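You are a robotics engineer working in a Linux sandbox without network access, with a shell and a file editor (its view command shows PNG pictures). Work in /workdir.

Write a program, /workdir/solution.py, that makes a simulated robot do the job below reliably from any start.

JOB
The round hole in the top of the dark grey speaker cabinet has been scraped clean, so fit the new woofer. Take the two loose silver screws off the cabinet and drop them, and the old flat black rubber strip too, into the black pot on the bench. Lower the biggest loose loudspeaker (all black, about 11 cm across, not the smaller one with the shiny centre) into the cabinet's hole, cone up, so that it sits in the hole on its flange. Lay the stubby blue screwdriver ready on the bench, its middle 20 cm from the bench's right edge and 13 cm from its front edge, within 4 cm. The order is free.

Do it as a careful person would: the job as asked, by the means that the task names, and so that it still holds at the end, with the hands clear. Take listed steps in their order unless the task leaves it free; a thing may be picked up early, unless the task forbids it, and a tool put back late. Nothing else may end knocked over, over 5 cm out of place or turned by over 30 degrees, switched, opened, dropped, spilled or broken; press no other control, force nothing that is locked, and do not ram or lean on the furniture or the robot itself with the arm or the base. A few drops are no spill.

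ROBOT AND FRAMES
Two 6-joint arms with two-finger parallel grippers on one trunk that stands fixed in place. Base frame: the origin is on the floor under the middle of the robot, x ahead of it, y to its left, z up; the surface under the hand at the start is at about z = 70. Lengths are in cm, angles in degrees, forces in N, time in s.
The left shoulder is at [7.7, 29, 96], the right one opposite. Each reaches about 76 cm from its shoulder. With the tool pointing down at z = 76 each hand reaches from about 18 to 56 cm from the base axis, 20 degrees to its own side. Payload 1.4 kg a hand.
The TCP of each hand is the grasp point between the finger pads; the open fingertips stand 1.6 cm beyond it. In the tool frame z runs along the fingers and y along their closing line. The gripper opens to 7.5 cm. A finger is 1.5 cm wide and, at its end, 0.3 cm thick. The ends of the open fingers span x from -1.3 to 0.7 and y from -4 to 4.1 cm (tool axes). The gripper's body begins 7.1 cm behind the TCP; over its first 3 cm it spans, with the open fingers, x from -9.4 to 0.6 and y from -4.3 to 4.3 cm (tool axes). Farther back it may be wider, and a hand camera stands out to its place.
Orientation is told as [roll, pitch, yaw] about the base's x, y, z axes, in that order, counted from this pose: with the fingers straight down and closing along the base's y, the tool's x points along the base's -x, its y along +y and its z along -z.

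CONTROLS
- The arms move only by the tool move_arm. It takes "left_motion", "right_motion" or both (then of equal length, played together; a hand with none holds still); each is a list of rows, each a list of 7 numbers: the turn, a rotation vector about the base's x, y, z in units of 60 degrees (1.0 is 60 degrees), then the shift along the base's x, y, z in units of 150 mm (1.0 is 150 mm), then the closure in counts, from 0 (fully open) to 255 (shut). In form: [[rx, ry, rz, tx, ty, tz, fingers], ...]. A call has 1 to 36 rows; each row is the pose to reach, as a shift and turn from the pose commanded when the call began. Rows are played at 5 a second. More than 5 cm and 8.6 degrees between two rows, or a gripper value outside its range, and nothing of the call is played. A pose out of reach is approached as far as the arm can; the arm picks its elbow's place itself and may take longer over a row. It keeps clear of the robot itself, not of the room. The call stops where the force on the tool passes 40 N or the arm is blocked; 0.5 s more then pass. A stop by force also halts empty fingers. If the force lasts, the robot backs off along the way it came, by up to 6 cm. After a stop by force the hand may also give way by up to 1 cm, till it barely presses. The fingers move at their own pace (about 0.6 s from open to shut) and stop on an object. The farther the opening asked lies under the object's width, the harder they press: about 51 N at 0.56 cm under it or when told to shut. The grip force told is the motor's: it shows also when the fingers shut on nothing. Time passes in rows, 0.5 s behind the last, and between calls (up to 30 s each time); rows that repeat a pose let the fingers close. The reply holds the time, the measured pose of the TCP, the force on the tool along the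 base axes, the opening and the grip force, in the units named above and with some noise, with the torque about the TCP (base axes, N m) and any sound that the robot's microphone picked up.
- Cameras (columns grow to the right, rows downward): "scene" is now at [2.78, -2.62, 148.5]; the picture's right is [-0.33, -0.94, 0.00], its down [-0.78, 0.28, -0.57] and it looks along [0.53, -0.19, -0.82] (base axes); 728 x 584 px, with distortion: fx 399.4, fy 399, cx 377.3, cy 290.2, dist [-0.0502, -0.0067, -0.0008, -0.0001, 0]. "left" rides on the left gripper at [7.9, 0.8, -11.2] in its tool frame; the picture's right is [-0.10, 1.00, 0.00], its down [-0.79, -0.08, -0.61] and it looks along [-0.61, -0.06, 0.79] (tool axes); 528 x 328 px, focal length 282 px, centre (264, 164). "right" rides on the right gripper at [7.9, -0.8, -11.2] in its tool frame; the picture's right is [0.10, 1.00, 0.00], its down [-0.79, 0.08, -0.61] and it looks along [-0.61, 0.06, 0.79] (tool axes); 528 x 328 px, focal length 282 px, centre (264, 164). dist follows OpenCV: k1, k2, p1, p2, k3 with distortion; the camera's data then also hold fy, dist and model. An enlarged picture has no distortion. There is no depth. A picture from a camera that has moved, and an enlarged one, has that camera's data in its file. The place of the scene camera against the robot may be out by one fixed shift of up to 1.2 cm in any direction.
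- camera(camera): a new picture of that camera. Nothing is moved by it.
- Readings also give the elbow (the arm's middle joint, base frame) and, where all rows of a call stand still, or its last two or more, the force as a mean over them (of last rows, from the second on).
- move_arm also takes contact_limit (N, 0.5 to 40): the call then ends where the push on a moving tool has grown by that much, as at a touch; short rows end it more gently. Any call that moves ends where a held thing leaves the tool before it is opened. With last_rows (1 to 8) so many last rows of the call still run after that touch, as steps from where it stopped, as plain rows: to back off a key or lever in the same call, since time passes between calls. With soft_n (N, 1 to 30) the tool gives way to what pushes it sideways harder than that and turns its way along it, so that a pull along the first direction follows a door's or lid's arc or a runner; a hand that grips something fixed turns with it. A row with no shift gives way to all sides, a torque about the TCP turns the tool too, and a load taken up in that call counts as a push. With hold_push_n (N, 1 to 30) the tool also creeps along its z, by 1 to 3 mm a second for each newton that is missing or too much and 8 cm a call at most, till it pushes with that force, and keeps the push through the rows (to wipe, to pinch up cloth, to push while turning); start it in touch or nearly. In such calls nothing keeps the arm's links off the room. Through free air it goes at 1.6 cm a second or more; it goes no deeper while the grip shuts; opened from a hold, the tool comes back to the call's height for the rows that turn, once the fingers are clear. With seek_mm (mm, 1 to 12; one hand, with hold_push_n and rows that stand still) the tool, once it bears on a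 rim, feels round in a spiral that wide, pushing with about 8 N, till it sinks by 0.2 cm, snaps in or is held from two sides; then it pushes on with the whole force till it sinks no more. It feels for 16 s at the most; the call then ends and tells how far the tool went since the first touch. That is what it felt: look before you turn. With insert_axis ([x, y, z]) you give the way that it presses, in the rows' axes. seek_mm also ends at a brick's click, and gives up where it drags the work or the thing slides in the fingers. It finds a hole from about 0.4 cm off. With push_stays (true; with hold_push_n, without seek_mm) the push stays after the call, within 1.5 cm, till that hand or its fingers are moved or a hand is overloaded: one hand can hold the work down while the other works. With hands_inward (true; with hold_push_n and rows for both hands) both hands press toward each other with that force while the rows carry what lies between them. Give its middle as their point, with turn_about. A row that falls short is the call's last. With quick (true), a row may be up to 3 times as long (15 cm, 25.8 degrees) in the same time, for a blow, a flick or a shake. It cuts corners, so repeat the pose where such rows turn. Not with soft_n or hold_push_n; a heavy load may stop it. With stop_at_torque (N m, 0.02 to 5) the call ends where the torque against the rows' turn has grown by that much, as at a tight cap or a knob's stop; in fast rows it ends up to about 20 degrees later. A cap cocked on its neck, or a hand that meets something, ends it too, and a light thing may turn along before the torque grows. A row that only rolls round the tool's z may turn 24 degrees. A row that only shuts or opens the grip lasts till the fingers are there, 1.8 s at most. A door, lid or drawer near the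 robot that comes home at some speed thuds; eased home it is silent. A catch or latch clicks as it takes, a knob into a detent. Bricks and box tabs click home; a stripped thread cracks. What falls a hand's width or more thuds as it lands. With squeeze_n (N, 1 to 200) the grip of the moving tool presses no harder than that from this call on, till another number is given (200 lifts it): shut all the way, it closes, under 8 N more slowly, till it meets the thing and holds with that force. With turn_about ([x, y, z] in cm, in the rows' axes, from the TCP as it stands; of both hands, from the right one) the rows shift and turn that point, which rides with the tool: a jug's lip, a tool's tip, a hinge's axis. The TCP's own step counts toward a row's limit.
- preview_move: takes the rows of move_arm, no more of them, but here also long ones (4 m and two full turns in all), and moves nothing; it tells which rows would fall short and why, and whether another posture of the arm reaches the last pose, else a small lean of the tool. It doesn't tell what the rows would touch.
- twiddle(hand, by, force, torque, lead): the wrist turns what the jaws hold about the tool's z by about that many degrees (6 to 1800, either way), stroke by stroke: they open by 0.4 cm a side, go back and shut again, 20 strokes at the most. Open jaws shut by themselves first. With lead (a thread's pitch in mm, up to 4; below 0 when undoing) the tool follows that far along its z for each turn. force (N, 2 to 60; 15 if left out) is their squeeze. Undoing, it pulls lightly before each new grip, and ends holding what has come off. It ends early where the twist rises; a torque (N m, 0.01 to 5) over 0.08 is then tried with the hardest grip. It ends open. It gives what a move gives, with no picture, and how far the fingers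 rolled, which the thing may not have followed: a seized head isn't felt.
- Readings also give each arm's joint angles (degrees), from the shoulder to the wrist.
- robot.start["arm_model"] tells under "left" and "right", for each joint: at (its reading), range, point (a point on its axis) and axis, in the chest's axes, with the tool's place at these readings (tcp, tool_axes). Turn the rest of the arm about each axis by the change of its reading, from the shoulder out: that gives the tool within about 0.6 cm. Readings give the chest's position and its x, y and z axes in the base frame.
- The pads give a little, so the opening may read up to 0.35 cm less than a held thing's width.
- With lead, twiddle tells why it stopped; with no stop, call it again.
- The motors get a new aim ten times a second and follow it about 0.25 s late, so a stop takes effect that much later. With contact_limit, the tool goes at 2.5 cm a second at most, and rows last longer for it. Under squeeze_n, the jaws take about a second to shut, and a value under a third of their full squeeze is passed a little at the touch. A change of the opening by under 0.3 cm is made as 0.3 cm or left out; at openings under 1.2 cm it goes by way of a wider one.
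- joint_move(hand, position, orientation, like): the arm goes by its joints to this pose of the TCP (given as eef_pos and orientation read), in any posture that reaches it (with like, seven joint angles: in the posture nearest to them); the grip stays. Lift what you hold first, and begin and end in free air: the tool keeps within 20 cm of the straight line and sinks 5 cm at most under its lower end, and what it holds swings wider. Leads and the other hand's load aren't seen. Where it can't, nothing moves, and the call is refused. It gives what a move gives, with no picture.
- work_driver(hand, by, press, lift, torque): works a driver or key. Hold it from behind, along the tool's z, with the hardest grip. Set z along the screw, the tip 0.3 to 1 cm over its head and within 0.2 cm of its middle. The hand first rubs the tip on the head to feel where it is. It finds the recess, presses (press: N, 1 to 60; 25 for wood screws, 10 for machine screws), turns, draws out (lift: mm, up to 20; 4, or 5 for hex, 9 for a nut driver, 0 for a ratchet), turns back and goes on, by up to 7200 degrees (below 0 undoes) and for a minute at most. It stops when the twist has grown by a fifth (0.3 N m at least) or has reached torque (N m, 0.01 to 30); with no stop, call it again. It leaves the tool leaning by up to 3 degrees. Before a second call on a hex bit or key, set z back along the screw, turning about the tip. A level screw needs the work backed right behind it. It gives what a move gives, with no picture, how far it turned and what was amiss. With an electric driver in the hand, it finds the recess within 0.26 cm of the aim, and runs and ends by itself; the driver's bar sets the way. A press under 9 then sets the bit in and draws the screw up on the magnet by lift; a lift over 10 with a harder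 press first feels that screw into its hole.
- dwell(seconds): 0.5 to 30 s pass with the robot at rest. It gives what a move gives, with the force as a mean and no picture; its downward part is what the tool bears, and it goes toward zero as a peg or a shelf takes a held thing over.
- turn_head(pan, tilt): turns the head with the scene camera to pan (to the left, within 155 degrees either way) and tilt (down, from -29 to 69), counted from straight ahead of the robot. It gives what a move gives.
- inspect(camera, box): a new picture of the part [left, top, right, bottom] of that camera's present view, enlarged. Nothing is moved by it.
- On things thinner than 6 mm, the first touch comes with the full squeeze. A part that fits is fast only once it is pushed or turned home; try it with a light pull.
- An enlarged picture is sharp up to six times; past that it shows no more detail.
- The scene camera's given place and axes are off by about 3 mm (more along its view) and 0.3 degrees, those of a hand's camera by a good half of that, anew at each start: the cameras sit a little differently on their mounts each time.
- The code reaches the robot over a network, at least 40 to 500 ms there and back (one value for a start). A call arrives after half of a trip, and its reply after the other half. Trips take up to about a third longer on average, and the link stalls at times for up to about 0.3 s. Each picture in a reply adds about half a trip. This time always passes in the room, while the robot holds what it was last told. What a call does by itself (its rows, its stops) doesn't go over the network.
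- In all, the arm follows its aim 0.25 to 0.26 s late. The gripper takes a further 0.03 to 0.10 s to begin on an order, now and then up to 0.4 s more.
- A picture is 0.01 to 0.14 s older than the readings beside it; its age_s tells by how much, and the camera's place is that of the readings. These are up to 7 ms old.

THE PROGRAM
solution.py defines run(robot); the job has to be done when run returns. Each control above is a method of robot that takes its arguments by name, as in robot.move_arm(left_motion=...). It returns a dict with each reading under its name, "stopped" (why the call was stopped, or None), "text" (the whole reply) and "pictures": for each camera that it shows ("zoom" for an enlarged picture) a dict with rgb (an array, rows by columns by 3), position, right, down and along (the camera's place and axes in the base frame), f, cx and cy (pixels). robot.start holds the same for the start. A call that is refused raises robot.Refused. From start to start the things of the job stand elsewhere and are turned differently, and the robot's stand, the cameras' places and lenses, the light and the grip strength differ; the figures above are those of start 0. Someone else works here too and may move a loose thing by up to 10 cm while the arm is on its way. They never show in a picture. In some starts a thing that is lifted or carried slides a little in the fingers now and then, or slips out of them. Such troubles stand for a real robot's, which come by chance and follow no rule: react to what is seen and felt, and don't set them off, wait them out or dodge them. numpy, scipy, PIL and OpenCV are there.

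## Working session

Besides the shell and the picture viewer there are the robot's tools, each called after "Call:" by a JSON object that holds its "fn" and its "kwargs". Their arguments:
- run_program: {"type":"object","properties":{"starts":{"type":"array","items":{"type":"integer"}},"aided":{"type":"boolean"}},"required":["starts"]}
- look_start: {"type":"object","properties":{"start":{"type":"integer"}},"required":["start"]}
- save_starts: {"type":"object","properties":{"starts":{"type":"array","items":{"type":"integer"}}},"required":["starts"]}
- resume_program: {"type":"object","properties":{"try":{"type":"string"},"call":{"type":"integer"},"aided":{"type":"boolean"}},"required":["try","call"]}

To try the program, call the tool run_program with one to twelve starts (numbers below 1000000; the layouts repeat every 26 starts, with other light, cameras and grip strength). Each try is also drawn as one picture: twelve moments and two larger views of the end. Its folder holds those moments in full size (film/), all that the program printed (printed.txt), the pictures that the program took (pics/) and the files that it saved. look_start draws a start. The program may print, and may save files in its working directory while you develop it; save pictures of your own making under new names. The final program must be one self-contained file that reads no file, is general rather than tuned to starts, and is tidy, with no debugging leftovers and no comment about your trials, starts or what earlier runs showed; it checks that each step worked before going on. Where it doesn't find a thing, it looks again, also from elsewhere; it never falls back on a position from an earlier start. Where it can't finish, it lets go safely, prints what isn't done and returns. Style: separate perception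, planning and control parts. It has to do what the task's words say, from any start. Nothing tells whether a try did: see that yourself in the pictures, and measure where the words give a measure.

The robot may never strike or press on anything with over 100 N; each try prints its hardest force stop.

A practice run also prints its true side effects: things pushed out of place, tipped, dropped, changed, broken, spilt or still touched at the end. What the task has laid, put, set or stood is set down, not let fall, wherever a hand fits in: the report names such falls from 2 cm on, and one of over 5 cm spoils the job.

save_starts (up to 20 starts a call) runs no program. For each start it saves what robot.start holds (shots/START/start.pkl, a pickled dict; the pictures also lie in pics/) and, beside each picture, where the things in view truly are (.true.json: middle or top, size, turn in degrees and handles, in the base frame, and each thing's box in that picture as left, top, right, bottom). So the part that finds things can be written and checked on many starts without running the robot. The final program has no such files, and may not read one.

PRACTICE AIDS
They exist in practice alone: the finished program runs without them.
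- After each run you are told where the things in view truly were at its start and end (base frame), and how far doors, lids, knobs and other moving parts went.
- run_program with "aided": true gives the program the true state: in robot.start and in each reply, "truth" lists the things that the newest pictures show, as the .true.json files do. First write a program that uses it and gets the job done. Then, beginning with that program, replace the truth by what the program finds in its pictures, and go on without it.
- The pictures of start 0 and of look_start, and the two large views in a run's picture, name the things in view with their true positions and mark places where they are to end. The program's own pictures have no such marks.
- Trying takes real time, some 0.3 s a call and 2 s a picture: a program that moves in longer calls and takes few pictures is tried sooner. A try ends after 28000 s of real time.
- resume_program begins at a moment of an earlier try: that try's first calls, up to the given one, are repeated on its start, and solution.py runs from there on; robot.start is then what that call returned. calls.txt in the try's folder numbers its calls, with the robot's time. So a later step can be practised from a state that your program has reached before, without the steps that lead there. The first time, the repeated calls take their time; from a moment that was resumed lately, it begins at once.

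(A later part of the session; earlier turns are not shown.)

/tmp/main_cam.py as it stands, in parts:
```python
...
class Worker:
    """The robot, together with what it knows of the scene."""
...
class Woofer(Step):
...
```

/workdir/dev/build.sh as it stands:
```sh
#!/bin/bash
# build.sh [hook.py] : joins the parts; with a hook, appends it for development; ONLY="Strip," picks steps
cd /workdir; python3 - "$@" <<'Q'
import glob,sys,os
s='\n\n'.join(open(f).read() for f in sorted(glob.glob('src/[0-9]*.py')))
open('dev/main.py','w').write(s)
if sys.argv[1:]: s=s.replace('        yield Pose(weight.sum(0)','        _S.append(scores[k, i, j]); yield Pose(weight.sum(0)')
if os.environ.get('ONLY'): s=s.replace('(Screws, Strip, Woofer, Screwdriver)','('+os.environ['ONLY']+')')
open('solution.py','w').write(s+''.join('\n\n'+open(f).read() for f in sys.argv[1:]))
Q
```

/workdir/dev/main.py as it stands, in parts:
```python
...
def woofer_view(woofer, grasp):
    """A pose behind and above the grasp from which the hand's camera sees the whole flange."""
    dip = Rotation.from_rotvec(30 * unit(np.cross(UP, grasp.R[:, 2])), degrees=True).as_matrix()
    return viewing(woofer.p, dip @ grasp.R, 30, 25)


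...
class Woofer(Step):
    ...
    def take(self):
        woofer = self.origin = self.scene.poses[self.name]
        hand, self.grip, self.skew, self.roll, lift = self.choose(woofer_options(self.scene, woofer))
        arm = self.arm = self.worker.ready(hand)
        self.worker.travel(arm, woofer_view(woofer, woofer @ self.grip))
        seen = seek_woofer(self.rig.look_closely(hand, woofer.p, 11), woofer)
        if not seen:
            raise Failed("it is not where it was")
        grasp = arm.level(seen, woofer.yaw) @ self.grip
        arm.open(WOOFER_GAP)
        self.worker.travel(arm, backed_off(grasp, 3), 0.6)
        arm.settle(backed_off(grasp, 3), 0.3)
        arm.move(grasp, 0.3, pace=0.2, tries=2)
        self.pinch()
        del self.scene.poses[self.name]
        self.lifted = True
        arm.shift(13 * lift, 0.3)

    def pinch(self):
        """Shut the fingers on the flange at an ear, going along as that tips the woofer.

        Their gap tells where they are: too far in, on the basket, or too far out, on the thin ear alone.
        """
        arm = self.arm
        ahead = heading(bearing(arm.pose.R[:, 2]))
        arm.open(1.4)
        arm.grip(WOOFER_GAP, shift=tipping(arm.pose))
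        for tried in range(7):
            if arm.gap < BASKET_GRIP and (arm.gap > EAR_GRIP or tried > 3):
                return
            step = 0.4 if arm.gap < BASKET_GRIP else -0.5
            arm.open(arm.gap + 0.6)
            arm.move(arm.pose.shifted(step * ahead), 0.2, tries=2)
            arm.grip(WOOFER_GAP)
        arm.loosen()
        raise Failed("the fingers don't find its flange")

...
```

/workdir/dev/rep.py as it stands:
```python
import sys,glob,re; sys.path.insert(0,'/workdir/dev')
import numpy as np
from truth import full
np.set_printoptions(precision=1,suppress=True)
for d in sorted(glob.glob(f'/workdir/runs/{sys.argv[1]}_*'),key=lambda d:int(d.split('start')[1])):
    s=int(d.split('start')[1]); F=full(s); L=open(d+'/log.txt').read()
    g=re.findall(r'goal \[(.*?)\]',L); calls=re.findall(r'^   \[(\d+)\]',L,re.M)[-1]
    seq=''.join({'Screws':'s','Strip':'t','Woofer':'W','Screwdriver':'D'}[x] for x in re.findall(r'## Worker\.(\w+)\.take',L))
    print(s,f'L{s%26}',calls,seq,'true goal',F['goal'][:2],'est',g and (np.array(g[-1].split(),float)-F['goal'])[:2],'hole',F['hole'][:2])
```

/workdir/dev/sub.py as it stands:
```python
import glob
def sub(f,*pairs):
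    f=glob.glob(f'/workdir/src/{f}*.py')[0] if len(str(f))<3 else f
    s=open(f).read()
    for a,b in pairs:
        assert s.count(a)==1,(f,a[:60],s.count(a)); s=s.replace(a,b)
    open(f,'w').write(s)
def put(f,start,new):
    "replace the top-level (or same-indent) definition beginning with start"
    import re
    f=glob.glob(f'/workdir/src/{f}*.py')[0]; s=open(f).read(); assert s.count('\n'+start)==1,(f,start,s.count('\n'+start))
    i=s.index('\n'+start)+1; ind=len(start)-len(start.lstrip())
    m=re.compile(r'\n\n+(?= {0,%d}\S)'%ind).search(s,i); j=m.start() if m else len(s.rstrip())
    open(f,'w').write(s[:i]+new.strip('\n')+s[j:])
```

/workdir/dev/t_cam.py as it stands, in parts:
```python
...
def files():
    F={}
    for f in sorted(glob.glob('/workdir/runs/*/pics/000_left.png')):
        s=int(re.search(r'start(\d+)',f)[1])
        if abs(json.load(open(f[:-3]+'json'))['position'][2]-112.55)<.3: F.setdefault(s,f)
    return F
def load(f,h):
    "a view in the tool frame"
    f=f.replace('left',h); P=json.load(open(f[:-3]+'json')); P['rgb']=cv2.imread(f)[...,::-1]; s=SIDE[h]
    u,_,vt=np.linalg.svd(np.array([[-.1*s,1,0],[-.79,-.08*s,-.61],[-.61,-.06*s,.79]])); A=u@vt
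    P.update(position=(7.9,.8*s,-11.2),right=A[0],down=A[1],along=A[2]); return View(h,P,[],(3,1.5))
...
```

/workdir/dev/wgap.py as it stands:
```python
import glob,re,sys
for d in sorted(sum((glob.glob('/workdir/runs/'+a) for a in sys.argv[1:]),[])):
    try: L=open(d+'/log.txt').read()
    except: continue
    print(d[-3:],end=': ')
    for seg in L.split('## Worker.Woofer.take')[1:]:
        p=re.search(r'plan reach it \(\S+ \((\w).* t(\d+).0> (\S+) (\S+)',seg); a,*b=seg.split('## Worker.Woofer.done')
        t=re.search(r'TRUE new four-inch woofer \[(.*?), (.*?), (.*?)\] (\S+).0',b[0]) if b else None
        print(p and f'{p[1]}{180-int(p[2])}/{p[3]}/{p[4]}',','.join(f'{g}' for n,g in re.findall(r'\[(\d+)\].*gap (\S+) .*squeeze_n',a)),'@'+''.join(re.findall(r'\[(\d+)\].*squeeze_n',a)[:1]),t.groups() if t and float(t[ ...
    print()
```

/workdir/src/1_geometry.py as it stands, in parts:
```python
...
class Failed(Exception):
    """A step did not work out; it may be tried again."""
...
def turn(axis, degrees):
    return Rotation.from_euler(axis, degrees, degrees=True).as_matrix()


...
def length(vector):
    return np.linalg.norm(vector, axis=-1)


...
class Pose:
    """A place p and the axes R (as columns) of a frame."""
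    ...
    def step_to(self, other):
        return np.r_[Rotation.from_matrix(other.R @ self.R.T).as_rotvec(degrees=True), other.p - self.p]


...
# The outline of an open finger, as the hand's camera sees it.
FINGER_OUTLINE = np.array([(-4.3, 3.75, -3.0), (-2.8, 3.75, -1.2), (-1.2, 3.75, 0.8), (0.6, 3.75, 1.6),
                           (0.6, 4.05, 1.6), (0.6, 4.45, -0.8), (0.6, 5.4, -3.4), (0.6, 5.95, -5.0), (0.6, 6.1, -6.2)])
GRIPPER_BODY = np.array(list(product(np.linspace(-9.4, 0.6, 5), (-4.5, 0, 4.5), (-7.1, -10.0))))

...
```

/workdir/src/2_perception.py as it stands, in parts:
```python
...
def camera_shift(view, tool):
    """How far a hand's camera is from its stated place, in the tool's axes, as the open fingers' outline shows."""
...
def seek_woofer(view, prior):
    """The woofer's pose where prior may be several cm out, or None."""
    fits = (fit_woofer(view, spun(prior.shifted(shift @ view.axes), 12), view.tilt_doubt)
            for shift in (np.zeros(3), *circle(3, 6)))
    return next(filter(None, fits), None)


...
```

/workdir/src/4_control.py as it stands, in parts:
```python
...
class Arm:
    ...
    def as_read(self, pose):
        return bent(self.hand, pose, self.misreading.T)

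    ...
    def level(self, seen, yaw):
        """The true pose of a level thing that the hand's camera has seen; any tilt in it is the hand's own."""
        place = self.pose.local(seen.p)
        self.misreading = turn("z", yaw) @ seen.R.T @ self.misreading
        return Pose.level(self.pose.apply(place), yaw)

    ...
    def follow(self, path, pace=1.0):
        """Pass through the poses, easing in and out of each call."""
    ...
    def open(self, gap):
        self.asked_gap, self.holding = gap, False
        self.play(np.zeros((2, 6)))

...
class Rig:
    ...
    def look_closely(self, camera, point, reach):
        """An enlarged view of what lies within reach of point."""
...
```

```bash
cd /workdir; python - <<'E'
import sys; sys.path.insert(0,'dev')
from sub import *
sub('6',('''        seen = seek_woofer(self.rig.look_closely(hand, woofer.p, 11), woofer)
        if not seen:
            raise Failed("it is not where it was")
        grasp = arm.level(seen, woofer.yaw) @ self.grip
''','''        grasp = arm.level(self.find(woofer), woofer.yaw) @ self.grip
        grasp = Pose(arm.as_read(grasp).p, grasp.R)     # the joints are to keep to their planned angles
'''),('''    def pinch(self):
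''','''    def find(self, woofer):
        """The woofer as the hand's camera sees it. A fingertip may hide an eyelet, so in doubt it looks twice."""
        arm = self.arm
        seen = seek_woofer(self.rig.look_closely(arm.hand, woofer.p, 11), woofer)
        if not seen or length(woofer.step_to(seen)[:3]) > 8:
            arm.follow([arm.pose @ Pose(np.zeros(3), turn("y", -4))])
            seen = seek_woofer(self.rig.look_closely(arm.hand, woofer.p, 11), woofer)
        if not seen:
            raise Failed("it is not where it was")
        return seen

    def pinch(self):
'''))
sub('3',("dip @ grasp.R, 30, 25)","dip @ grasp.R, 30, 23)"))
E
sleep 200; cat /tmp/cam2.txt; ps aux | grep t_cam2 | head -2
```

```text
mean L [0.03 0.04 0.08] R [0.   0.03 0.08] sd [0.12 0.11 0.21] max [0.34 0.3  0.67] score [0.62 0.7  0.76 0.85]
[[-3.76, 3.75, -3.0], [-2.58, 3.75, -1.2], [-1.44, 3.75, 0.8], [0.6, 3.75, 1.64], [0.6, 4.07, 1.64], [0.6, 4.5, -1.0], [0.6, 5.5, -3.4], [0.6, 6.13, -5.0], [0.6, 6.11, -6.2]] -0.8167653679847717
mean L [ 0.03  0.01 -0.01] R [ 0.   -0.    0.02] sd [0.12 0.11 0.2 ] max [0.35 0.27 0.67] score [0.68 0.76 0.83 0.9 ]
[[-3.75, 3.75, -3.0], [-2.57, 3.75, -1.2], [-1.43, 3.75, 0.8], [0.6, 3.75, 1.64], [0.6, 4.07, 1.64], [0.6, 4.5, -0.99], [0.6, 5.51, -3.4], [0.6, 6.14, -5.0], [0.6, 6.11, -6.2]] -0.8236909508705139
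mean L [ 0.03  0.01 -0.01] R [ 0.   -0.    0.01] sd [0.12 0.11 0.2 ] max [0.35 0.28 0.68] score [0.68 0.76 0.83 0.9 ]
111l[0.16 0.05 0.1 ] 111r[ 0.04 -0.08 -0.32] 154l[-0.05 -0.16  0.42] 154r[0.08 0.03 0.07] 172l[ 0.22 -0.13  0.02] 172r[-0.01 -0.1  -0.39] 186l[-0.05 -0.19 -0.04] 186r[ 0.01  0.   -0.04] 191l[-0.16  0.03  0.26] 191r[-0.05  0.01 -0.06] 236l[ 0.03 -0.12 -0.02] 236r[-0.07 -0.05 -0.19] 262l[ 0.08 -0.08 -0.07] 262r[-0.05 -0.05  0.47]
agent    11146  0.0  0.0   4320  2664 ?        S    11:37   0:00 grep t_cam2
```

```bash
cd /workdir; python - <<'E'
import sys,re; sys.path.insert(0,'dev')
f='src/1_geometry.py'; s=open(f).read()
i=s.index('FINGER_OUTLINE = '); j=s.index('GRIPPER_BODY = ')
s=s[:i]+'''FINGER_OUTLINE = np.array([(-3.75, 3.75, -3), (-2.57, 3.75, -1.2), (-1.43, 3.75, 0.8), (0.6, 3.75, 1.64),
                           (0.6, 4.07, 1.64), (0.6, 4.5, -1), (0.6, 5.51, -3.4), (0.6, 6.14, -5), (0.6, 6.11, -6.2)])
'''+s[j:]
open(f,'w').write(s)
E
ONLY="Screws, Woofer" bash dev/build.sh dev/hook.py; python - <<'E'
import sys,time; sys.path.insert(0,'/workdir/dev')
from t_cam import *
F=files(); t=time.time(); print(camera_shift(load(F[262],'right'),Pose.level((0,0,0))),time.time()-t)
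E
```

```text
[-0.25 -0.03  0.4 ] 1.43900728225708
```

Call:
{"fn": "run_program", "kwargs": {"starts": [262,236,191,183,172,154], "aided": true}}

```text
start 262: the program ran to its end; ended at 218 s after 99 calls; force stops 0; side effects: none; picture: runs/050_start262/film.png
truly, at the start (base frame, cm): black rubber strip middle [31.9, -1.7, 70.1], turned 88.0 degrees; black pot top [52.3, -16.1, 70.4], turned 13.0 degrees; old screw middle [50.1, -42.8, 87.6], turned -135.0 degrees; old screw middle [45.5, -41.0, 87.6], turned -135.0 degrees; new four-inch woofer middle [27.7, -22.8, 72.4], turned 159.0 degrees; stubby screwdriver middle [19.1, -38.5, 71.6], turned -93.0 degrees; repair bench top top [68.1, -11.8, 70.0], turned -135.0 degrees; subwoofer cabinet middle [44.8, -48.1, 80.8], turned -99.0 degrees; pink repair ticket middle [39.0, -37.3, 70.1], its own corners [[42.3, -35.6, 70.0], [36.4, -34.6, 70.0], [35.7, -39.1, 70.0], [41.6, -40.0, 70.0]], 100% lying open; black flat screwdriver middle [39.4, -64.3, 72.9], turned -128.0 degrees; red speaker wire middle [54.0, -39.2, 72.3]; black speaker wire middle [54.2, -38.9, 72.4]; low black pot middle [52.3, -16.1, 74.3], turned 13.0 degrees; terminal tag middle [62.3, -24.5, 75.1], turned -85.0 degrees
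truly, at the end (base frame, cm): black rubber strip middle [31.9, -1.7, 70.1], turned 88.0 degrees; black pot top [52.3, -16.1, 70.4], turned 13.0 degrees; new four-inch woofer middle [42.2, -47.4, 84.8], turned -180.0 degrees; stubby screwdriver middle [19.1, -38.5, 71.6], turned -93.0 degrees; repair bench top top [68.1, -11.8, 70.0], turned -135.0 degrees; subwoofer cabinet middle [44.8, -48.1, 80.8], turned -99.0 degrees; black flat screwdriver middle [39.4, -64.3, 72.9], turned -128.0 degrees; pink repair ticket middle [39.0, -37.3, 70.1], its own corners [[42.3, -35.6, 70.0], [36.4, -34.6, 70.0], [35.7, -39.1, 70.0], [41.6, -40.0, 70.0]], 100% lying open
truly, parts that move: radio volume knob turns from 0 (shut) to 270 (open) degrees: 0 at the start, 0 to 0 on the way, 0 at the end; right bench drawer slides from 0 (shut) to 280 (open) mm: 0 at the start, 0 to 0 on the way, 0 at the end; radio tuning knob turns from 0 (shut) to 270 (open) degrees: 0 at the start, 0 to 0 on the way, 0 at the end

start 236: the program ran to its end; ended at 1079 s after 421 calls; force stops 0; side effects: none; picture: runs/050_start236/film.png
truly, at the start (base frame, cm): black rubber strip middle [31.9, -1.7, 70.1], turned 88.0 degrees; black pot top [52.3, -16.1, 70.4], turned 13.0 degrees; old screw middle [45.5, -41.0, 87.6], turned -135.0 degrees; new four-inch woofer middle [27.7, -22.8, 72.4], turned 159.0 degrees; stubby screwdriver middle [19.1, -38.5, 71.6], turned -93.0 degrees; repair bench top top [68.1, -11.8, 70.0], turned -135.0 degrees; subwoofer cabinet middle [44.8, -48.1, 80.8], turned -99.0 degrees; pink repair ticket middle [39.0, -37.3, 70.1], its own corners [[42.3, -35.6, 70.0], [36.4, -34.6, 70.0], [35.7, -39.1, 70.0], [41.6, -40.0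, 70.0]], 100% lying open; red speaker wire middle [54.0, -39.2, 72.3]; black speaker wire middle [54.2, -38.9, 72.4]; black flat screwdriver middle [39.4, -64.3, 72.9], turned -128.0 degrees; low black pot middle [52.3, -16.1, 74.3], turned 13.0 degrees
truly, at the end (base frame, cm): black rubber strip middle [32.0, -1.7, 70.1], turned 86.0 degrees; new four-inch woofer middle [34.3, -2.2, 74.0], turned -108.0 degrees; stubby screwdriver middle [19.1, -38.5, 71.6], turned -93.0 degrees; repair bench top top [68.1, -11.8, 70.0], turned -135.0 degrees; pink repair ticket middle [39.0, -37.3, 70.1], its own corners [[42.3, -35.6, 70.0], [36.4, -34.6, 70.0], [35.7, -39.1, 70.0], [41.6, -40.0, 70.0]], 100% lying open; subwoofer cabinet middle [44.8, -48.1, 80.8], turned -99.0 degrees; iron socket switch middle [12.1, -19.2, 61.1], turned to -12.0 degrees (shut -12.0, open 12.0); low black pot middle [52.3, -16.1, 74.3], turned 13.0 degrees; right bench drawer middle [42.8, -10.2, 59.7], slid to 0.0 (shut 0.0, open 28.0); terminal tag middle [62.3, -24.5, 75.1], turned -85.0 degrees; three-inch woofer middle [66.7, -25.1, 76.7], turned -123.0 degrees; amplifier board middle [67.4, -18.3, 76.6], turned -135.0 degrees; square speaker box middle [67.7, -24.9, 72.6], turned -135.0 degrees
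truly, parts that move: radio volume knob turns from 0 (shut) to 270 (open) degrees: 0 at the start, 0 to 0 on the way, 0 at the end; right bench drawer slides from 0 (shut) to 280 (open) mm: 0 at the start, 0 to 0 on the way, 0 at the end; radio tuning knob turns from 0 (shut) to 270 (open) degrees: 0 at the start, 0 to 0 on the way, 0 at the end; iron socket switch turns from -12 (shut) to 12 (open) degrees: -12 at the start, -12 to -12 on the way, -12 at the end
woofer: it slipped out of the fingers
woofer: it is not where it was
woofer: it is not where it was
woofer: it is not where it was
woofer: can't find the woofer
woofer: it is not where it was
woofer: it is not where it was
CUT

start 191: the program ran to its end; ended at 225 s after 95 calls; force stops 0; side effects: none; picture: runs/050_start191/film.png
truly, at the start (base frame, cm): black rubber strip middle [37.2, 11.3, 70.1], turned -154.0 degrees; new four-inch woofer middle [37.1, -3.2, 72.4], turned -176.0 degrees; round woofer hole top [63.8, -8.7, 82.3], turned -54.0 degrees; stubby screwdriver middle [39.7, -17.4, 71.6], turned 99.0 degrees; repair bench top top [56.5, 34.8, 70.0], turned -90.0 degrees; low black pot middle [46.6, 21.3, 74.3], turned -173.0 degrees; iron socket switch middle [22.2, -10.0, 61.1], turned to -12.0 degrees (shut -12.0, open 12.0); pink repair ticket middle [54.0, -3.8, 70.1], its own corners [[55.1, -0.2, 70.0], [50.3, -3.8, 70.0], [52.9, -7.4, 70.0], [57.7, -3.9, 70.0]], 100% lying open; subwoofer cabinet middle [65.7, -7.3, 80.8], turned -54.0 degrees; right bench drawer middle [37.5, 18.0, 59.7], slid to 0.0 (shut 0.0, open 28.0)
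truly, at the end (base frame, cm): black rubber strip middle [37.2, 11.3, 70.1], turned -154.0 degrees; old screw middle [48.7, 22.8, 70.6], turned -108.0 degrees; new four-inch woofer middle [63.5, -8.8, 84.8], turned -119.0 degrees; stubby screwdriver middle [39.7, -17.4, 71.6], turned 99.0 degrees; repair bench top top [56.5, 34.8, 70.0], turned -90.0 degrees
truly, parts that move: iron socket switch turns from -12 (shut) to 12 (open) degrees: -12 at the start, -12 to -12 on the way, -12 at the end; right bench drawer slides from 0 (shut) to 280 (open) mm: 0 at the start, 0 to 0 on the way, 0 at the end; radio volume knob turns from 0 (shut) to 270 (open) degrees: 0 at the start, 0 to 0 on the way, 0 at the end; radio tuning knob turns from 0 (shut) to 270 (open) degrees: 0 at the start, 0 to 0 on the way, 0 at the end; radio tone knob turns from 0 (shut) to 270 (open) degrees: 0 at the start, 0 to 0 on the way, 0 at the end

start 183: the program ran to its end; ended at 350 s after 171 calls; force stops 0; side effects: none; picture: runs/050_start183/film.png
truly, at the start (base frame, cm): black rubber strip middle [33.1, 24.3, 70.1], turned -108.0 degrees; black pot top [42.9, 26.1, 70.4], turned -29.0 degrees; new four-inch woofer middle [22.8, -3.0, 72.4], turned 20.0 degrees; round woofer hole top [58.8, -8.7, 82.3], turned -54.0 degrees; stubby screwdriver middle [35.6, -20.9, 71.6], turned -45.0 degrees; repair bench top top [51.5, 34.8, 70.0], turned -90.0 degrees; low black pot middle [42.9, 26.1, 74.3], turned -29.0 degrees; pink repair ticket middle [49.0, -3.8, 70.1], its own corners [[50.1, -0.2, 70.0], [45.3, -3.7, 70.0], [47.9, -7.4, 70.0], [52.7, -3.9, 70.0]], 100% lying open; amplifier board middle [55.6, 29.7, 76.6], turned -90.0 degrees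; three-inch woofer middle [59.9, 24.4, 76.7], turned -78.0 degrees; subwoofer cabinet middle [60.7, -7.3, 80.8], turned -54.0 degrees; radio volume knob middle [54.1, 41.0, 80.6], turned to 0.0 degrees (shut 0.0, open 270.0); black speaker wire middle [60.9, 5.8, 72.4]; radio tuning knob middle [54.1, 43.3, 80.6], turned to 0.0 degrees (shut 0.0, open 270.0); red speaker wire middle [60.9, 5.4, 72.3]; square speaker box middle [60.5, 25.3, 72.6], turned -90.0 degrees
truly, at the end (base frame, cm): black rubber strip middle [33.1, 24.3, 70.1], turned -108.0 degrees; black pot top [42.9, 26.1, 70.4], turned -30.0 degrees; old screw middle [45.8, 28.3, 70.6], turned 160.0 degrees; new four-inch woofer middle [58.5, -9.0, 84.8], turned 73.0 degrees; stubby screwdriver middle [35.6, -20.9, 71.6], turned -45.0 degrees; repair bench top top [51.5, 34.8, 70.0], turned -90.0 degrees
truly, parts that move: radio volume knob turns from 0 (shut) to 270 (open) degrees: 0 at the start, 0 to 0 on the way, 0 at the end; radio tuning knob turns from 0 (shut) to 270 (open) degrees: 0 at the start, 0 to 0 on the way, 0 at the end; radio tone knob turns from 0 (shut) to 270 (open) degrees: 0 at the start, 0 to 0 on the way, 0 at the end; right bench drawer slides from 0 (shut) to 280 (open) mm: 0 at the start, 0 to 0 on the way, 0 at the end
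woofer: can't find the woofer

start 172: the program ran to its end; ended at 347 s after 139 calls; force stops 0; side effects: none; picture: runs/050_start172/film.png
truly, at the start (base frame, cm): black rubber strip middle [31.3, 19.2, 70.1], turned -64.0 degrees; black pot top [44.4, 13.8, 70.4], turned -77.0 degrees; new four-inch woofer middle [35.0, -7.1, 72.4], turned -165.0 degrees; round woofer hole top [58.8, -8.7, 82.3], turned -54.0 degrees; stubby screwdriver middle [36.3, -18.2, 71.6], turned -178.0 degrees; repair bench top top [51.5, 34.8, 70.0], turned -90.0 degrees; low black pot middle [44.4, 13.8, 74.3], turned -77.0 degrees; terminal tag middle [56.4, 21.8, 75.1], turned -40.0 degrees; pink repair ticket middle [49.0, -3.8, 70.1], its own corners [[50.1, -0.2, 70.0], [45.3, -3.8, 70.0], [47.9, -7.4, 70.0], [52.7, -3.9, 70.0]], 100% lying open; subwoofer cabinet middle [60.7, -7.3, 80.8], turned -54.0 degrees; amplifier board middle [55.6, 29.7, 76.6], turned -90.0 degrees; three-inch woofer middle [59.9, 24.4, 76.7], turned -78.0 degrees; short cream wire middle [60.9, 20.1, 75.1], turned -90.0 degrees; radio volume knob middle [54.1, 41.0, 80.6], turned to 0.0 degrees (shut 0.0, open 270.0); black speaker wire middle [60.9, 5.8, 72.4]; radio tuning knob middle [54.1, 43.3, 80.6], turned to 0.0 degrees (shut 0.0, open 270.0)
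truly, at the end (base frame, cm): black rubber strip middle [31.3, 19.2, 70.1], turned -64.0 degrees; black pot top [44.4, 13.8, 70.4], turned -77.0 degrees; old screw middle [47.9, 12.2, 70.9], turned -141.0 degrees; old screw middle [44.6, 14.0, 70.6], turned -69.0 degrees; new four-inch woofer middle [58.8, -9.2, 84.8], turned -14.0 degrees; stubby screwdriver middle [36.3, -18.2, 71.6], turned -178.0 degrees; repair bench top top [51.5, 34.8, 70.0], turned -90.0 degrees
truly, parts that move: radio volume knob turns from 0 (shut) to 270 (open) degrees: 0 at the start, 0 to 0 on the way, 0 at the end; radio tuning knob turns from 0 (shut) to 270 (open) degrees: 0 at the start, 0 to 0 on the way, 0 at the end; right bench drawer slides from 0 (shut) to 280 (open) mm: 0 at the start, 0 to 0 on the way, 0 at the end; iron heat dial turns from 0 (shut) to 240 (open) degrees: 140 at the start, 140 to 140 on the way, 140 at the end
woofer: it slipped out of the fingers
woofer: it slipped out of the fingers

start 154: the program ran to its end; ended at 217 s after 102 calls; force stops 0; side effects: none; picture: runs/050_start154/film.png
truly, at the start (base frame, cm): black rubber strip middle [42.7, 17.8, 70.1], turned 160.0 degrees; new four-inch woofer middle [31.9, 4.8, 72.4], turned -167.0 degrees; stubby screwdriver middle [47.2, -14.9, 71.6], turned -82.0 degrees; low black pot middle [51.8, 29.0, 74.3], turned 171.0 degrees; iron socket switch middle [27.2, -5.0, 61.1], turned to -12.0 degrees (shut -12.0, open 12.0); right bench drawer middle [42.5, 23.0, 59.7], slid to 0.0 (shut 0.0, open 28.0)
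truly, at the end (base frame, cm): black rubber strip middle [42.7, 17.8, 70.1], turned 160.0 degrees; old screw middle [53.1, 29.5, 71.1], turned 22.0 degrees; old screw middle [53.2, 28.3, 70.6], turned -49.0 degrees; new four-inch woofer middle [68.4, -3.7, 84.8], turned -109.0 degrees; stubby screwdriver middle [47.2, -14.9, 71.6], turned -82.0 degrees; repair bench top top [61.5, 39.8, 70.0], turned -90.0 degrees
truly, parts that move: iron socket switch turns from -12 (shut) to 12 (open) degrees: -12 at the start, -12 to -12 on the way, -12 at the end; right bench drawer slides from 0 (shut) to 280 (open) mm: 0 at the start, 0 to 0 on the way, 0 at the end; radio volume knob turns from 0 (shut) to 270 (open) degrees: 0 at the start, 0 to 0 on the way, 0 at the end; radio tuning knob turns from 0 (shut) to 270 (open) degrees: 0 at the start, 0 to 0 on the way, 0 at the end; radio tone knob turns from 0 (shut) to 270 (open) degrees: 0 at the start, 0 to 0 on the way, 0 at the end
```

```bash
cd /workdir; sed -i 's/g and (np.array/g and "None" not in g[-1] and (np.array/' dev/rep.py; python dev/rep.py 050; python dev/wgap.py "050*"; cat dev/sl.sh; bash dev/sl.sh runs/050_start236 "Woofer.take" 1 70 170
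```

```text
154 L24 102 ssW true goal [39.  -2.2] est [0.3 0.6] hole [68.8 -3.7]
172 L16 139 ssWWW true goal [29.  -7.2] est [] hole [58.8 -8.7]
183 L1 171 ssW true goal [29.  -7.2] est [-0.7  0.7] hole [58.8 -8.7]
191 L9 95 ssW true goal [34.  -7.2] est [] hole [63.8 -8.7]
236 L2 421 ssWWWWWW true goal [ 22.5 -25.6] est [ 0.4 -0.3] hole [ 42.5 -47.7]
262 L2 99 ssW true goal [ 22.5 -25.6] est [] hole [ 42.5 -47.7]
154: l50/0/-90 0.16 @86  | 
172: r55/20/90 0.17 @78 ('28.1', '-11.3', '72.4', '20.0') | l55/10/-90 0.45,0.17 @98 ('29.2', '-3.7', '72.4', '33.0') | r55/30/90 0.17 @124  | 
183: l70/0/-90 0.19 @153  | 
191: l55/30/-90 0.42 @79  | 
236: r50/60/-90 0.16 @77 ('34.3', '-2.2', '74.0', '-108') | r50/0/90  @  | r50/0/90  @  | r70/50/90  @  | r50/0/90  @  | r50/0/90  @  | 
262: r50/60/-90 0.17 @81  | 
#!/bin/bash
# sl.sh run pattern nth lines : short log
awk -v p="$2" -v n="${3:-1}" '$0~p{c++} c>=n' /workdir/runs/$1/log.txt | grep -v "fit_ring (scene\|find_ring\|find_on_bench\|confirm\|find_edge\|\] camera\|\] inspect\|turn_head\|plan_over\|plan look\|bench_yaw" | sed 's/  */ /g; s/\[ /[/g; s/ \]/]/g; s/hold_push_n insert_axis/T/; s/Worker.//' | cut -c1-${5:-130} | head -${4:-30}awk: fatal: cannot open file `/workdir/runs/runs/050_start236/log.txt' for reading: No such file or directory
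```

View /workdir/runs/050_start236/film.png

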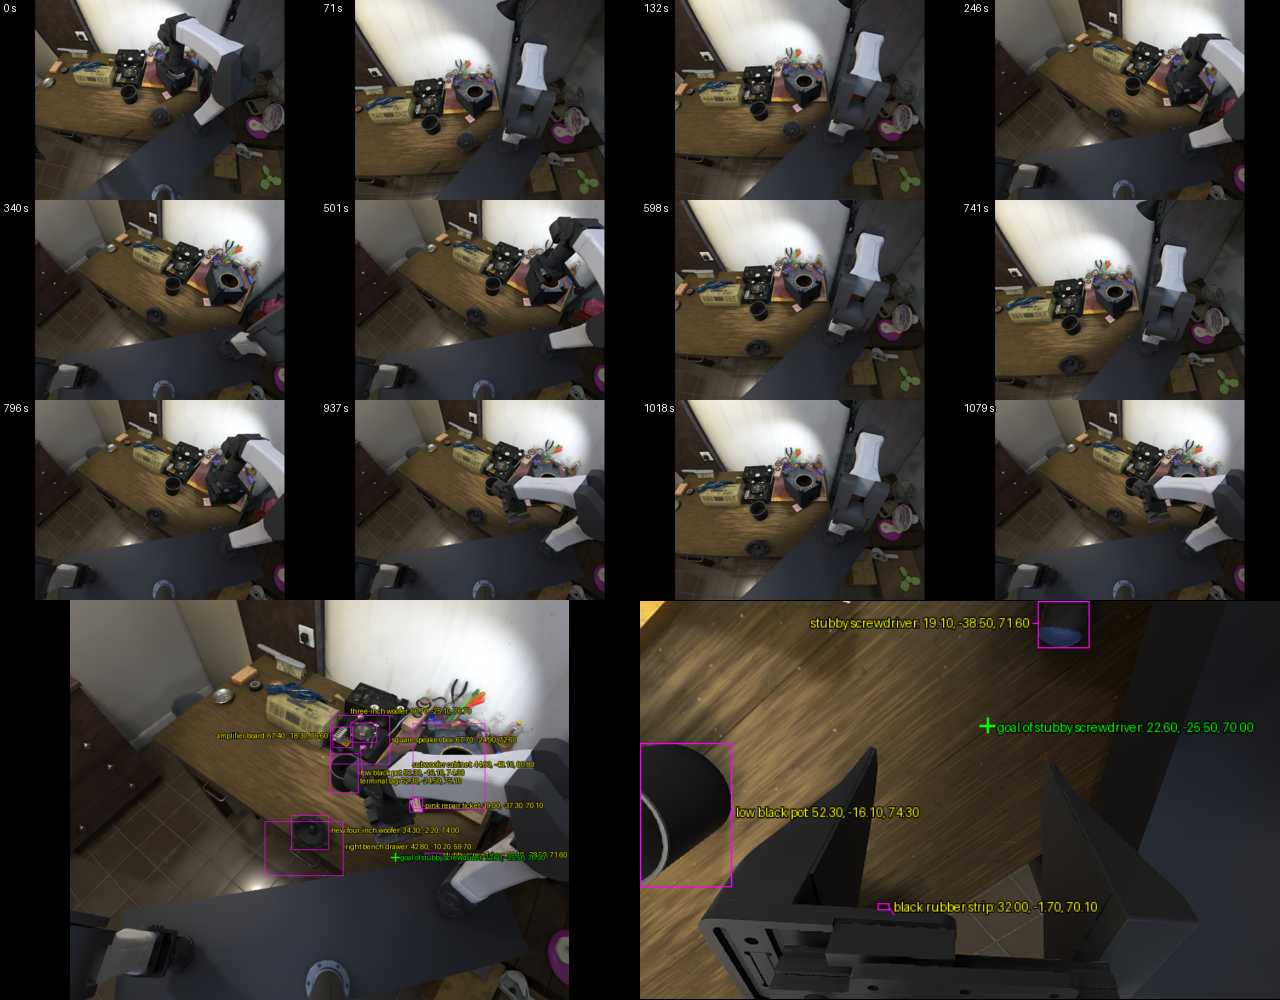

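```bash
cd /workdir; bash dev/sl.sh 050_start236 "Woofer.take" 1 42 150; echo ======; bash dev/sl.sh 050_start172 "Woofer.take" 1 52 150
```

```text
## Woofer.take
 plan reach it (21.34 (right <[5.66 0.61 0.33] y150 t130.0> 60 -90 [0. 0. 1.]))
 [69] r 2r [0. 0. 0.] -> [15.43 -52.03 104.76] az-68/22 F [2.6, -1.1, 1.8] gap 7.51 
 [70] r 22r [9.46 35.44 -15.] -> [24.91 -16.41 89.96] az-98/20 F [0.0, -1.1, 0.9] gap 7.51 
 fit_woofer (right <[28.27 -22.63 74.8] y24 t0.0> 3.00) -> <[26.56 -22.1 74.52] y20 t2.3>
 [72] r 2r [0. 0. 0.] -> [25.81 -17.52 89.97] az-90/23 F [-0.3, -1.0, 0.9] gap 2.86 
 [73] r 14r [7.25 -0.95 -13.25] -> [31.89 -17.21 76.76] az-97/50 F [-3.2, -2.6, 2.3] gap 2.86 
 [74] r 3r [0.29 0. 0.36] -> [32.16 -17.27 76.86] az-97/50 F [1.9, 3.1, -1.7] gap 2.86 
 [75] r 9r [-0.2 -2.39 -1.91] -> [31.77 -19.7 74.75] az-97/51 F [1.3, 2.3, -1.9] gap 2.86 
 [76] r 2r [0. 0. 0.] -> [31.74 -19.96 75.1] az-97/52 F [1.9, 3.4, 0.4] gap 1.49 
 [77] r 5r [-0.28 -2.47 3.11] -> [31.46 -22.67 77.92] az-96/52 F [1.7, 2.2, -2.0] gap 0.16 squeeze_n
 [78] r 21r [0.08 0.05 13.19] -> [32.72 -21.24 86.66] az-94/47 F [1.4, 1.5, -6.9] gap 0.16 right hand out of reach, approached as far as the arm can: 
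## Woofer.put
 plan seat it from this grasp (4.58 <[47.19 -43.26 89.23] y-175 t100.0>)
 plan show it to the camera (9.79 <[32.54 4.17 104.23] y-105 t100.0>)
 [79] r 36r [-0.32 25.62 17.54] -> [34.65 -17.53 90.41] az-71/54 F [-1.2, -1.9, -2.9] gap 0.0 stopped in row 14 (right hand): the held thing left the 
 !! Woofer.put it slipped out of the fingers
## Step.let_go
 [80] r 2r [0. 0. 0.] -> [34.67 -17.6 90.39] az-71/54 F [-0.2, -1.3, -0.3] gap 1.01 
 [81] r 10r [-1.26 3.26 5.25] -> [34.03 -16.29 90.95] az-71/54 F [-3.1, -4.9, 1.0] gap 1.01 right hand out of reach, approached as far as the arm can:
## Woofer.done
 [82] r 27r [-19.22 -35.83 12.83] -> [14.76 -51.95 103.53] az-68/21 F [1.3, -2.3, 3.0] gap 1.01 
 TRUE black rubber strip [32.0, -1.7, 70.1] 86.0 0
 TRUE new four-inch woofer [34.3, -2.2, 74.0] -108.0 60
 fit_woofer (scene <[42.94 -47.45 87.88] y-9 t0.0> 4) -> None
 hole_filling (scene <[42.94 -47.45 87.58] y-9 t0.0>) -> 0.00
 fit_woofer (scene <[33.91 -1.25 74.8] y0 t0.0> 0.30) -> None
 fit_woofer (scene <[51.65 -15.64 74.8] y0 t0.0> 0.30) -> None
 fit_woofer (scene <[33.79 -1.37 74.8] y0 t0.0> 0.30) -> None
 fit_woofer (scene <[51.31 -15.8 74.8] y0 t0.0> 0.30) -> None
 fit_woofer (scene <[33.76 -1.22 74.8] y0 t0.0> 0.30) -> None
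 fit_woofer (scene <[51.58 -15.5 74.8] y0 t0.0> 0.30) -> None
 [96] r 2r [0. 0. 0.] -> [14.74 -51.88 103.5] az-68/22 F [0.0, -0.5, 1.7] gap 7.51 
 [97] r 22r [19.8 17.24 -6.97] -> [34.33 -34.66 96.61] az-53/7 F [-3.5, -0.3, -1.5] gap 7.51 
 [98] r 22r [-7.88 29.67 -8.94] -> [26.6 -5.18 87.72] az-76/16 F [-0.8, -2.6, 0.4] gap 7.51 
 fit_woofer (right <[32.11 -0.94 74.8] y0 t0.0> 3.00) -> None
 [101] r 2r [0. 0. 0.] -> [26.6 -5.16 87.73] az-76/16 F [-1.1, -2.6, -0.2] gap 7.51 
 [102] r 26r [3.2 -27.32 16.37] -> [30.03 -32.33 103.92] az8/12 F [2.7, 1.4, 1.9] gap 7.51 
 [103] r 26r [-4.24 -10.51 -16.] -> [25.65 -42.79 88.23] az92/15 F [0.6, 0.7, 1.4] gap 7.51 
 [106] r 2r [0. 0. 0.] -> [25.64 -42.79 88.22] az92/15 F [-0.7, 0.6, 1.3] gap 7.51 
 [107] r 23r [0.8 11. 11.08] -> [26.2 -31.84 98.81] az108/5 F [-3.5, 0.8, -4.3] gap 7.51 
 [108] r 23r [-0.93 5.48 -10.77] -> [25.47 -26.26 88.46] az-90/16 F [1.2, -0.6, 0.0] gap 7.51 
======
## Woofer.take
 plan reach it (11.90 (right <[-0.09 -6.29 0.28] y-160 t125.0> 20 90 [0. 0. 1.]))
 [70] r 2r [0. 0. 0.] -> [14.8 -51.91 104.05] az-69/22 F [0.6, -1.2, 1.1] gap 7.5 
 [71] r 24r [14.47 37.98 -14.84] -> [29.41 -14.21 89.5] az81/24 F [-3.7, -1.6, 0.8] gap 7.5 
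 fit_woofer (right <[34.47 -7.94 74.8] y-30 t0.0> 3.00) -> <[35.3 -6.28 75.08] y-26 t3.9>
 [74] r 2r [0. 0. 0.] -> [28.41 -13.86 89.71] az86/24 F [-1.2, -1.9, 0.2] gap 2.86 
 [75] r 16r [0.97 -0.17 -12.67] -> [30.45 -14.21 76.78] az80/54 F [0.2, 0.4, 2.5] gap 2.86 
 [76] r 9r [0.59 2.63 -1.64] -> [30.85 -11.64 75.23] az81/56 F [-0.8, -2.1, 4.1] gap 2.86 
 [77] r 2r [0. 0. 0.] -> [30.72 -11.75 74.9] az80/55 F [-2.0, -2.2, 1.9] gap 1.46 
 [78] r 5r [0.39 2.28 2.89] -> [31.68 -8.84 78.76] az81/59 F [1.6, -0.3, -0.3] gap 0.17 squeeze_n
 [79] r 21r [0.15 0.04 13.48] -> [30.67 -10.11 89.01] az80/51 F [1.1, 0.0, -7.8] gap 0.11 
## Woofer.put
 plan seat it from this grasp (4.51 <[52.34 -12.83 88.55] y140 t96.0>)
 plan show it to the camera (1.85 <[52.34 -12.83 103.55] y140 t96.0>)
 [80] r 36r [22. -2.88 13.54] -> [30.54 -3.66 94.94] az87/71 F [-0.7, 0.1, -0.4] gap 0.0 stopped in row 12 (right hand): the held thing left the tool;
 !! Woofer.put it slipped out of the fingers
## Step.let_go
 [81] r 2r [0. 0. 0.] -> [30.52 -3.65 94.95] az87/71 F [1.5, -0.5, -0.4] gap 1.01 
 [82] r 10r [-0.21 -3.88 4.2] -> [30.17 -7.49 98.66] az87/71 F [-0.1, 1.2, -3.0] gap 1.01 
## Woofer.done
 [83] r 29r [-15.32 -44.53 5.33] -> [15.18 -51.99 104.3] az-66/21 F [-0.4, 0.7, -2.3] gap 1.01 
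 TRUE new four-inch woofer [28.1, -11.3, 72.4] 20.0 0
 fit_woofer (scene <[58.1 -9.44 87.04] y36 t0.0> 4) -> None
 hole_filling (scene <[58.1 -9.44 86.74] y36 t0.0>) -> 0.02
 fit_woofer (scene <[27.44 -12.12 74.8] y0 t0.0> 0.30) -> <[27.57 -12.12 74.74] y-25 t0.1>
## Woofer.take
 plan reach it (8.33 (left <[-0.4 6.16 0.28] y-170 t125.0> 10 -90 [0. 0. 1.]))
 [90] l 2r [0. 0. 0.] -> [15.14 51.94 104.6] az68/23 F [0.2, 0.1, 0.5] gap 7.5 
 [91] l 35r [10.24 -56.74 -15.21] -> [25.41 -4.48 89.67] az-106/25 F [-1.9, 2.0, 0.4] gap 7.5 
 fit_woofer (left <[27.57 -12.12 74.8] y-25 t0.0> 3.00) -> <[27. -10.92 75.27] y-22 t4.3>
 [93] l 2r [0. 0. 0.] -> [26.88 -4.18 89.1] az-99/23 F [0.9, 0.1, 0.6] gap 2.8 
 [94] l 17r [5.75 2.19 -12.16] -> [31.27 -2.7 77.53] az-105/55 F [0.4, -1.1, 1.6] gap 2.8 
 [95] l 9r [-0.37 -2.7 -1.68] -> [30.62 -5.2 75.97] az-105/55 F [-1.7, 2.3, 2.3] gap 2.8 
 [96] l 3r [0.15 0.23 -0.18] -> [30.93 -5.24 75.88] az-104/55 F [0.5, 0.1, 1.2] gap 2.8 
 [97] l 2r [0. 0. 0.] -> [30.95 -5.27 75.95] az-104/56 F [0.1, 0.4, 2.1] gap 1.43 
 [98] l 5r [-0.55 -2.19 2.82] -> [30.06 -7.58 79.09] az-106/58 F [-0.6, 0.3, -0.8] gap 0.45 squeeze_n
 [99] l 2r [0. 0. 0.] -> [30.48 -7.21 78.18] az-104/55 F [-2.7, 2.1, -0.1] gap 1.04 
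 [100] l 3r [0.09 0.43 0.38] -> [30.43 -6.67 77.89] az-104/54 F [0.8, -0.4, -1.4] gap 1.04 
 [101] l 3r [0.18 -0.09 0.35] -> [30.47 -6.61 77.88] az-104/54 F [3.2, -0.3, -3.4] gap 1.04 
 [102] l 3r [0.16 -0.13 0.39] -> [30.39 -6.55 77.98] az-104/55 F [-0.5, 1.0, -2.6] gap 1.04 
 [103] l 5r [0. 0. 0.] -> [30.49 -7.4 80.06] az-105/58 F [-1.4, -0.3, 1.8] gap 0.17 squeeze_n
 [104] l 21r [-0. 0. 13.08] -> [30.72 -6.93 87.15] az-104/55 F [0.4, -0.3, -0.3] gap 0.0 stopped in row 13 (left hand): the held thing left the tool; 
 !! Woofer.take it slipped out of the fingers
## Step.let_go
 [105] l 2r [0. 0. 0.] -> [30.71 -6.94 87.16] az-104/55 F [-1.5, -0.3, 0.1] gap 1.01 
 [106] l 10r [0.77 3.24 5.35] -> [31.28 -3.61 91.79] az-104/55 F [-0.2, -1.6, -3.7] gap 1.01 
## Woofer.done
 [107] l 35r [-16.56 55.37 11.95] -> [15.15 51.68 104.26] az65/21 F [-0.2, -1.5, -2.7] gap 1.01 
 TRUE new four-inch woofer [29.2, -3.7, 72.4] 33.0 0
 fit_woofer (scene <[58.09 -9.44 87.05] y36 t0.0> 4) -> None
 hole_filling (scene <[58.09 -9.44 86.75] y36 t0.0>) -> 0.02
 fit_woofer (scene <[28.62 -4.69 74.8] y0 t0.0> 0.30) -> <[28.74 -4.6 74.59] y-12 t0.1>
```

```bash
cd /workdir; cat > dev/wslip2.py <<'E'
import sys,glob,re,collections
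rows=[]
for d in sorted(glob.glob('/workdir/runs/*')):
    n=int(d.split('/')[-1][:3])
    if n<int(sys.argv[1]): continue
    try: L=open(d+'/log.txt').read()
    except: continue
    for seg in L.split('## Worker.Woofer.take')[1:]:
        seg=seg.split('## Worker.Woofer.done')[0]
        p=re.search(r'plan reach it \(\S+ \((\w)\w+ <\[(.*?)\] y(\S+) t(\d+).0> (\S+) (\S+)',seg)
        take=seg.split('## Worker')[0]; ls=[l for l in take.split('\n') if ' gap ' in l]
        k=[i for i,l in enumerate(ls) if 'squeeze_n' in l]
        if not p or not k or k[-1]==len(ls)-1: continue
        g=[float(re.search(r'gap (\S+)',l)[1]) for l in ls[k[-1]:]]
        if g[0]<.06 or g[1]>.9: continue
        put=re.findall(r'gap (\S+)',seg.split('Woofer.put')[1])[:3] if 'Woofer.put' in seg else []
        rows.append((180-int(p[4]),g[0],f"{n}/{d.split('start')[1]}{p[1]} s{p[5]} {g[0]}>{g[1]}"+('>'+put[0] if put else '')+(' SLIP' if 'slipped' in seg else '')))
for lean in sorted({r[0] for r in rows}): print(lean,':',' | '.join(r[2] for r in sorted(rows) if r[0]==lean).replace('0.','.'))
E
python dev/wslip2.py 36
```

```text
50 : 42/154l s0 .12>.12>.12 | 47/198l s50 .16>.16>.16 | 49/236r s60 .16>.16>.16 | 50/154l s0 .16>.16>.16 | 50/236r s60 .16>.16>.0 SLIP | 50/262r s60 .17>.17>.17 | 49/186l s20 .2>.18>.18 | 42/149l s10 .22>.2>.21 | 42/155l s0 .28>.19>.18 | 46/184r s0 .29>.2>.17 | 49/189l s20 .31>.22>.29
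55 : 49/191r s10 .17>.0 SLIP | 50/172l s10 .17>.0 SLIP | 50/172r s20 .17>.11>.0 SLIP | 50/172r s30 .17>.17>.17 | 49/262r s0 .19>.19>.19 | 49/179l s30 .2>.18>.2 | 42/153l s20 .26>.23>.18 | 36/134l s10 .31>.2>.17 | 50/191l s30 .42>.17>.17 | 49/182l s30 .44>.17>.17
60 : 47/190l s50 .16>.16>.16 | 40/146r s20 .17>.17>.17 | 36/131l s-10 .18>.18>.18 | 36/137l s10 .18>.18>.18 | 46/176l s0 .18>.18>.18 | 36/130l s20 .2>.2>.2 | 46/171l s-20 .2>.2>.2 | 47/185r s50 .2>.2>.2 | 40/145l s-20 .28>.23>.3 | 49/191l s10 .31>.2>.17 | 40/139l s20 .42>.17>.17
65 : 42/150l s-10 .17>.17>.17 | 40/143l s-10 .19>.19>.19 | 46/175l s30 .19>.17>.17 | 46/177l s-10 .19>.19>.19 | 36/132r s20 .2>.2>.2 | 40/132r s20 .2>.2>.2 | 46/210r s10 .2>.19>.19
70 : 36/131l s-20 .09>.0 SLIP | 46/170l s30 .16>.16>.16 | 40/144l s20 .17>.17>.17 | 42/152l s0 .18>.18>.2 | 47/200r s50 .18>.18>.18 | 36/133l s10 .19>.19>.19 | 36/135l s-10 .19>.19>.19 | 36/136l s-10 .19>.19>.19 | 42/148l s0 .19>.19>.19 | 50/183l s0 .19>.19>.08 | 36/138l s0 .2>.2>.12 | 40/140l s20 .2>.16>.16 | 40/142r s20 .21>.18>.19 | 46/174l s0 .22>.19>.19 | 42/151l s-10 .23>.19>.19 | 46/173l s30 .23>.17>.19 | 40/141l s20 .26>.17>.2
75 : 46/184l s-20 .12>.0 SLIP | 46/210l s-30 .12>.14>.22 | 49/199l s40 .18>.18>.18 | 49/183l s-10 .19>.19>.19 | 42/147l s30 .21>.18>.18 | 49/188l s-30 .22>.19>.19
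80 : 36/132l s-30 .12>.13>.14 | 40/132l s-30 .12>.14>.16 | 46/184l s-30 .12>.0 SLIP
```

```bash
cd /workdir; grep -n -B3 "fit_woofer" runs/050_start183/log.txt | grep "fit_woofer\|inspect\|WOOFER" | cut -c1-150 | sed 's/  */ /g' | grep -v find_on | head -40; echo; grep -B3 "fit_woofer.*-> <" runs/050_start236/log.txt | grep "fit_woofer\|inspect" | cut -c1-150 | sed 's/  */ /g'| tail -10
```

```text
15- [6] inspect scene
17: fit_woofer (scene <[22.41 -2.34 74.8 ] y0 t0.0> 0.30) -> None
18- confirm (scene WOOFER [22.5 -2.28 74.8 ]) -> None
19- [7] inspect scene
21: fit_woofer (scene <[41.55 26.38 74.8 ] y0 t0.0> 0.30) -> None
84- [35] inspect scene
86: fit_woofer (scene <[22.42 -2.34 74.8 ] y0 t0.0> 0.30) -> None
87- confirm (scene WOOFER [22.49 -2.32 74.8 ]) -> None
88- [36] inspect scene
90: fit_woofer (scene <[41.54 26.41 74.8 ] y0 t0.0> 0.30) -> None
148- [63] inspect scene
150: fit_woofer (scene <[41.55 26.4 74.8 ] y0 t0.0> 0.30) -> None
151- confirm (scene WOOFER [41.9 26.61 74.8 ]) -> None
152- [64] inspect scene
154: fit_woofer (scene <[22.42 -2.33 74.8 ] y0 t0.0> 0.30) -> None
177- [70] inspect scene
179: fit_woofer (scene <[22.42 -2.34 74.8 ] y0 t0.0> 0.30) -> None
180- confirm (scene WOOFER [22.51 -2.3 74.8 ]) -> None
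181- [71] inspect scene
183: fit_woofer (scene <[41.62 26.46 74.8 ] y0 t0.0> 0.30) -> None
197- [76] inspect scene
199: fit_woofer (scene <[41.31 25.95 74.8 ] y0 t0.0> 0.30) -> None
200- confirm (scene WOOFER [41.87 26.41 74.8 ]) -> None
201- [77] inspect scene
203: fit_woofer (scene <[22.87 -2.37 74.8 ] y0 t0.0> 0.30) -> None
204- confirm (scene WOOFER [22.91 -2.37 74.8 ]) -> None
205- [78] inspect scene
207: fit_woofer (scene <[43.91 27.69 74.8 ] y0 t0.0> 0.30) -> None
213- [81] inspect scene
215: fit_woofer (scene <[41.17 26.17 74.8 ] y0 t0.0> 0.30) -> None
216- confirm (scene WOOFER [41.03 26.18 74.8 ]) -> None
217- [82] inspect scene
219: fit_woofer (scene <[22.32 -2.52 74.8 ] y0 t0.0> 0.30) -> None
228- [87] inspect right
230: fit_woofer (right <[22.22 -3.32 74.8 ] y0 t0.0> 3.00) -> <[22.7 -3.23 75.23] y-27 t17.3>
247- [96] inspect right
249: fit_woofer (right <[22.54 -3.81 74.8 ] y0 t0.0> 3.00) -> None
257- [101] inspect left
259: fit_woofer (left <[24.65 -0.6 74.8 ] y0 t0.0> 3.00) -> None
266- [105] inspect left

 [170] inspect left
 fit_woofer (left <[34.91 0.53 74.8 ] y0 t0.0> 3.00) -> <[34.85 0.34 73.57] y36 t3.0>
 [221] inspect left
 fit_woofer (left <[34.9 0.55 74.8 ] y0 t0.0> 3.00) -> <[35.32 0.06 72.52] y38 t1.5>
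 [272] inspect left
 fit_woofer (left <[35. 0.52 74.8 ] y0 t0.0> 3.00) -> <[33.57 1.39 76.58] y34 t14.3>
 [328] inspect left
 fit_woofer (left <[34.89 0.6 74.8 ] y0 t0.0> 3.00) -> <[34.76 0.46 73.76] y36 t3.8>
 [379] inspect left
 fit_woofer (left <[34.93 0.54 74.8 ] y0 t0.0> 3.00) -> <[35.32 0.03 72.54] y38 t1.3>
```

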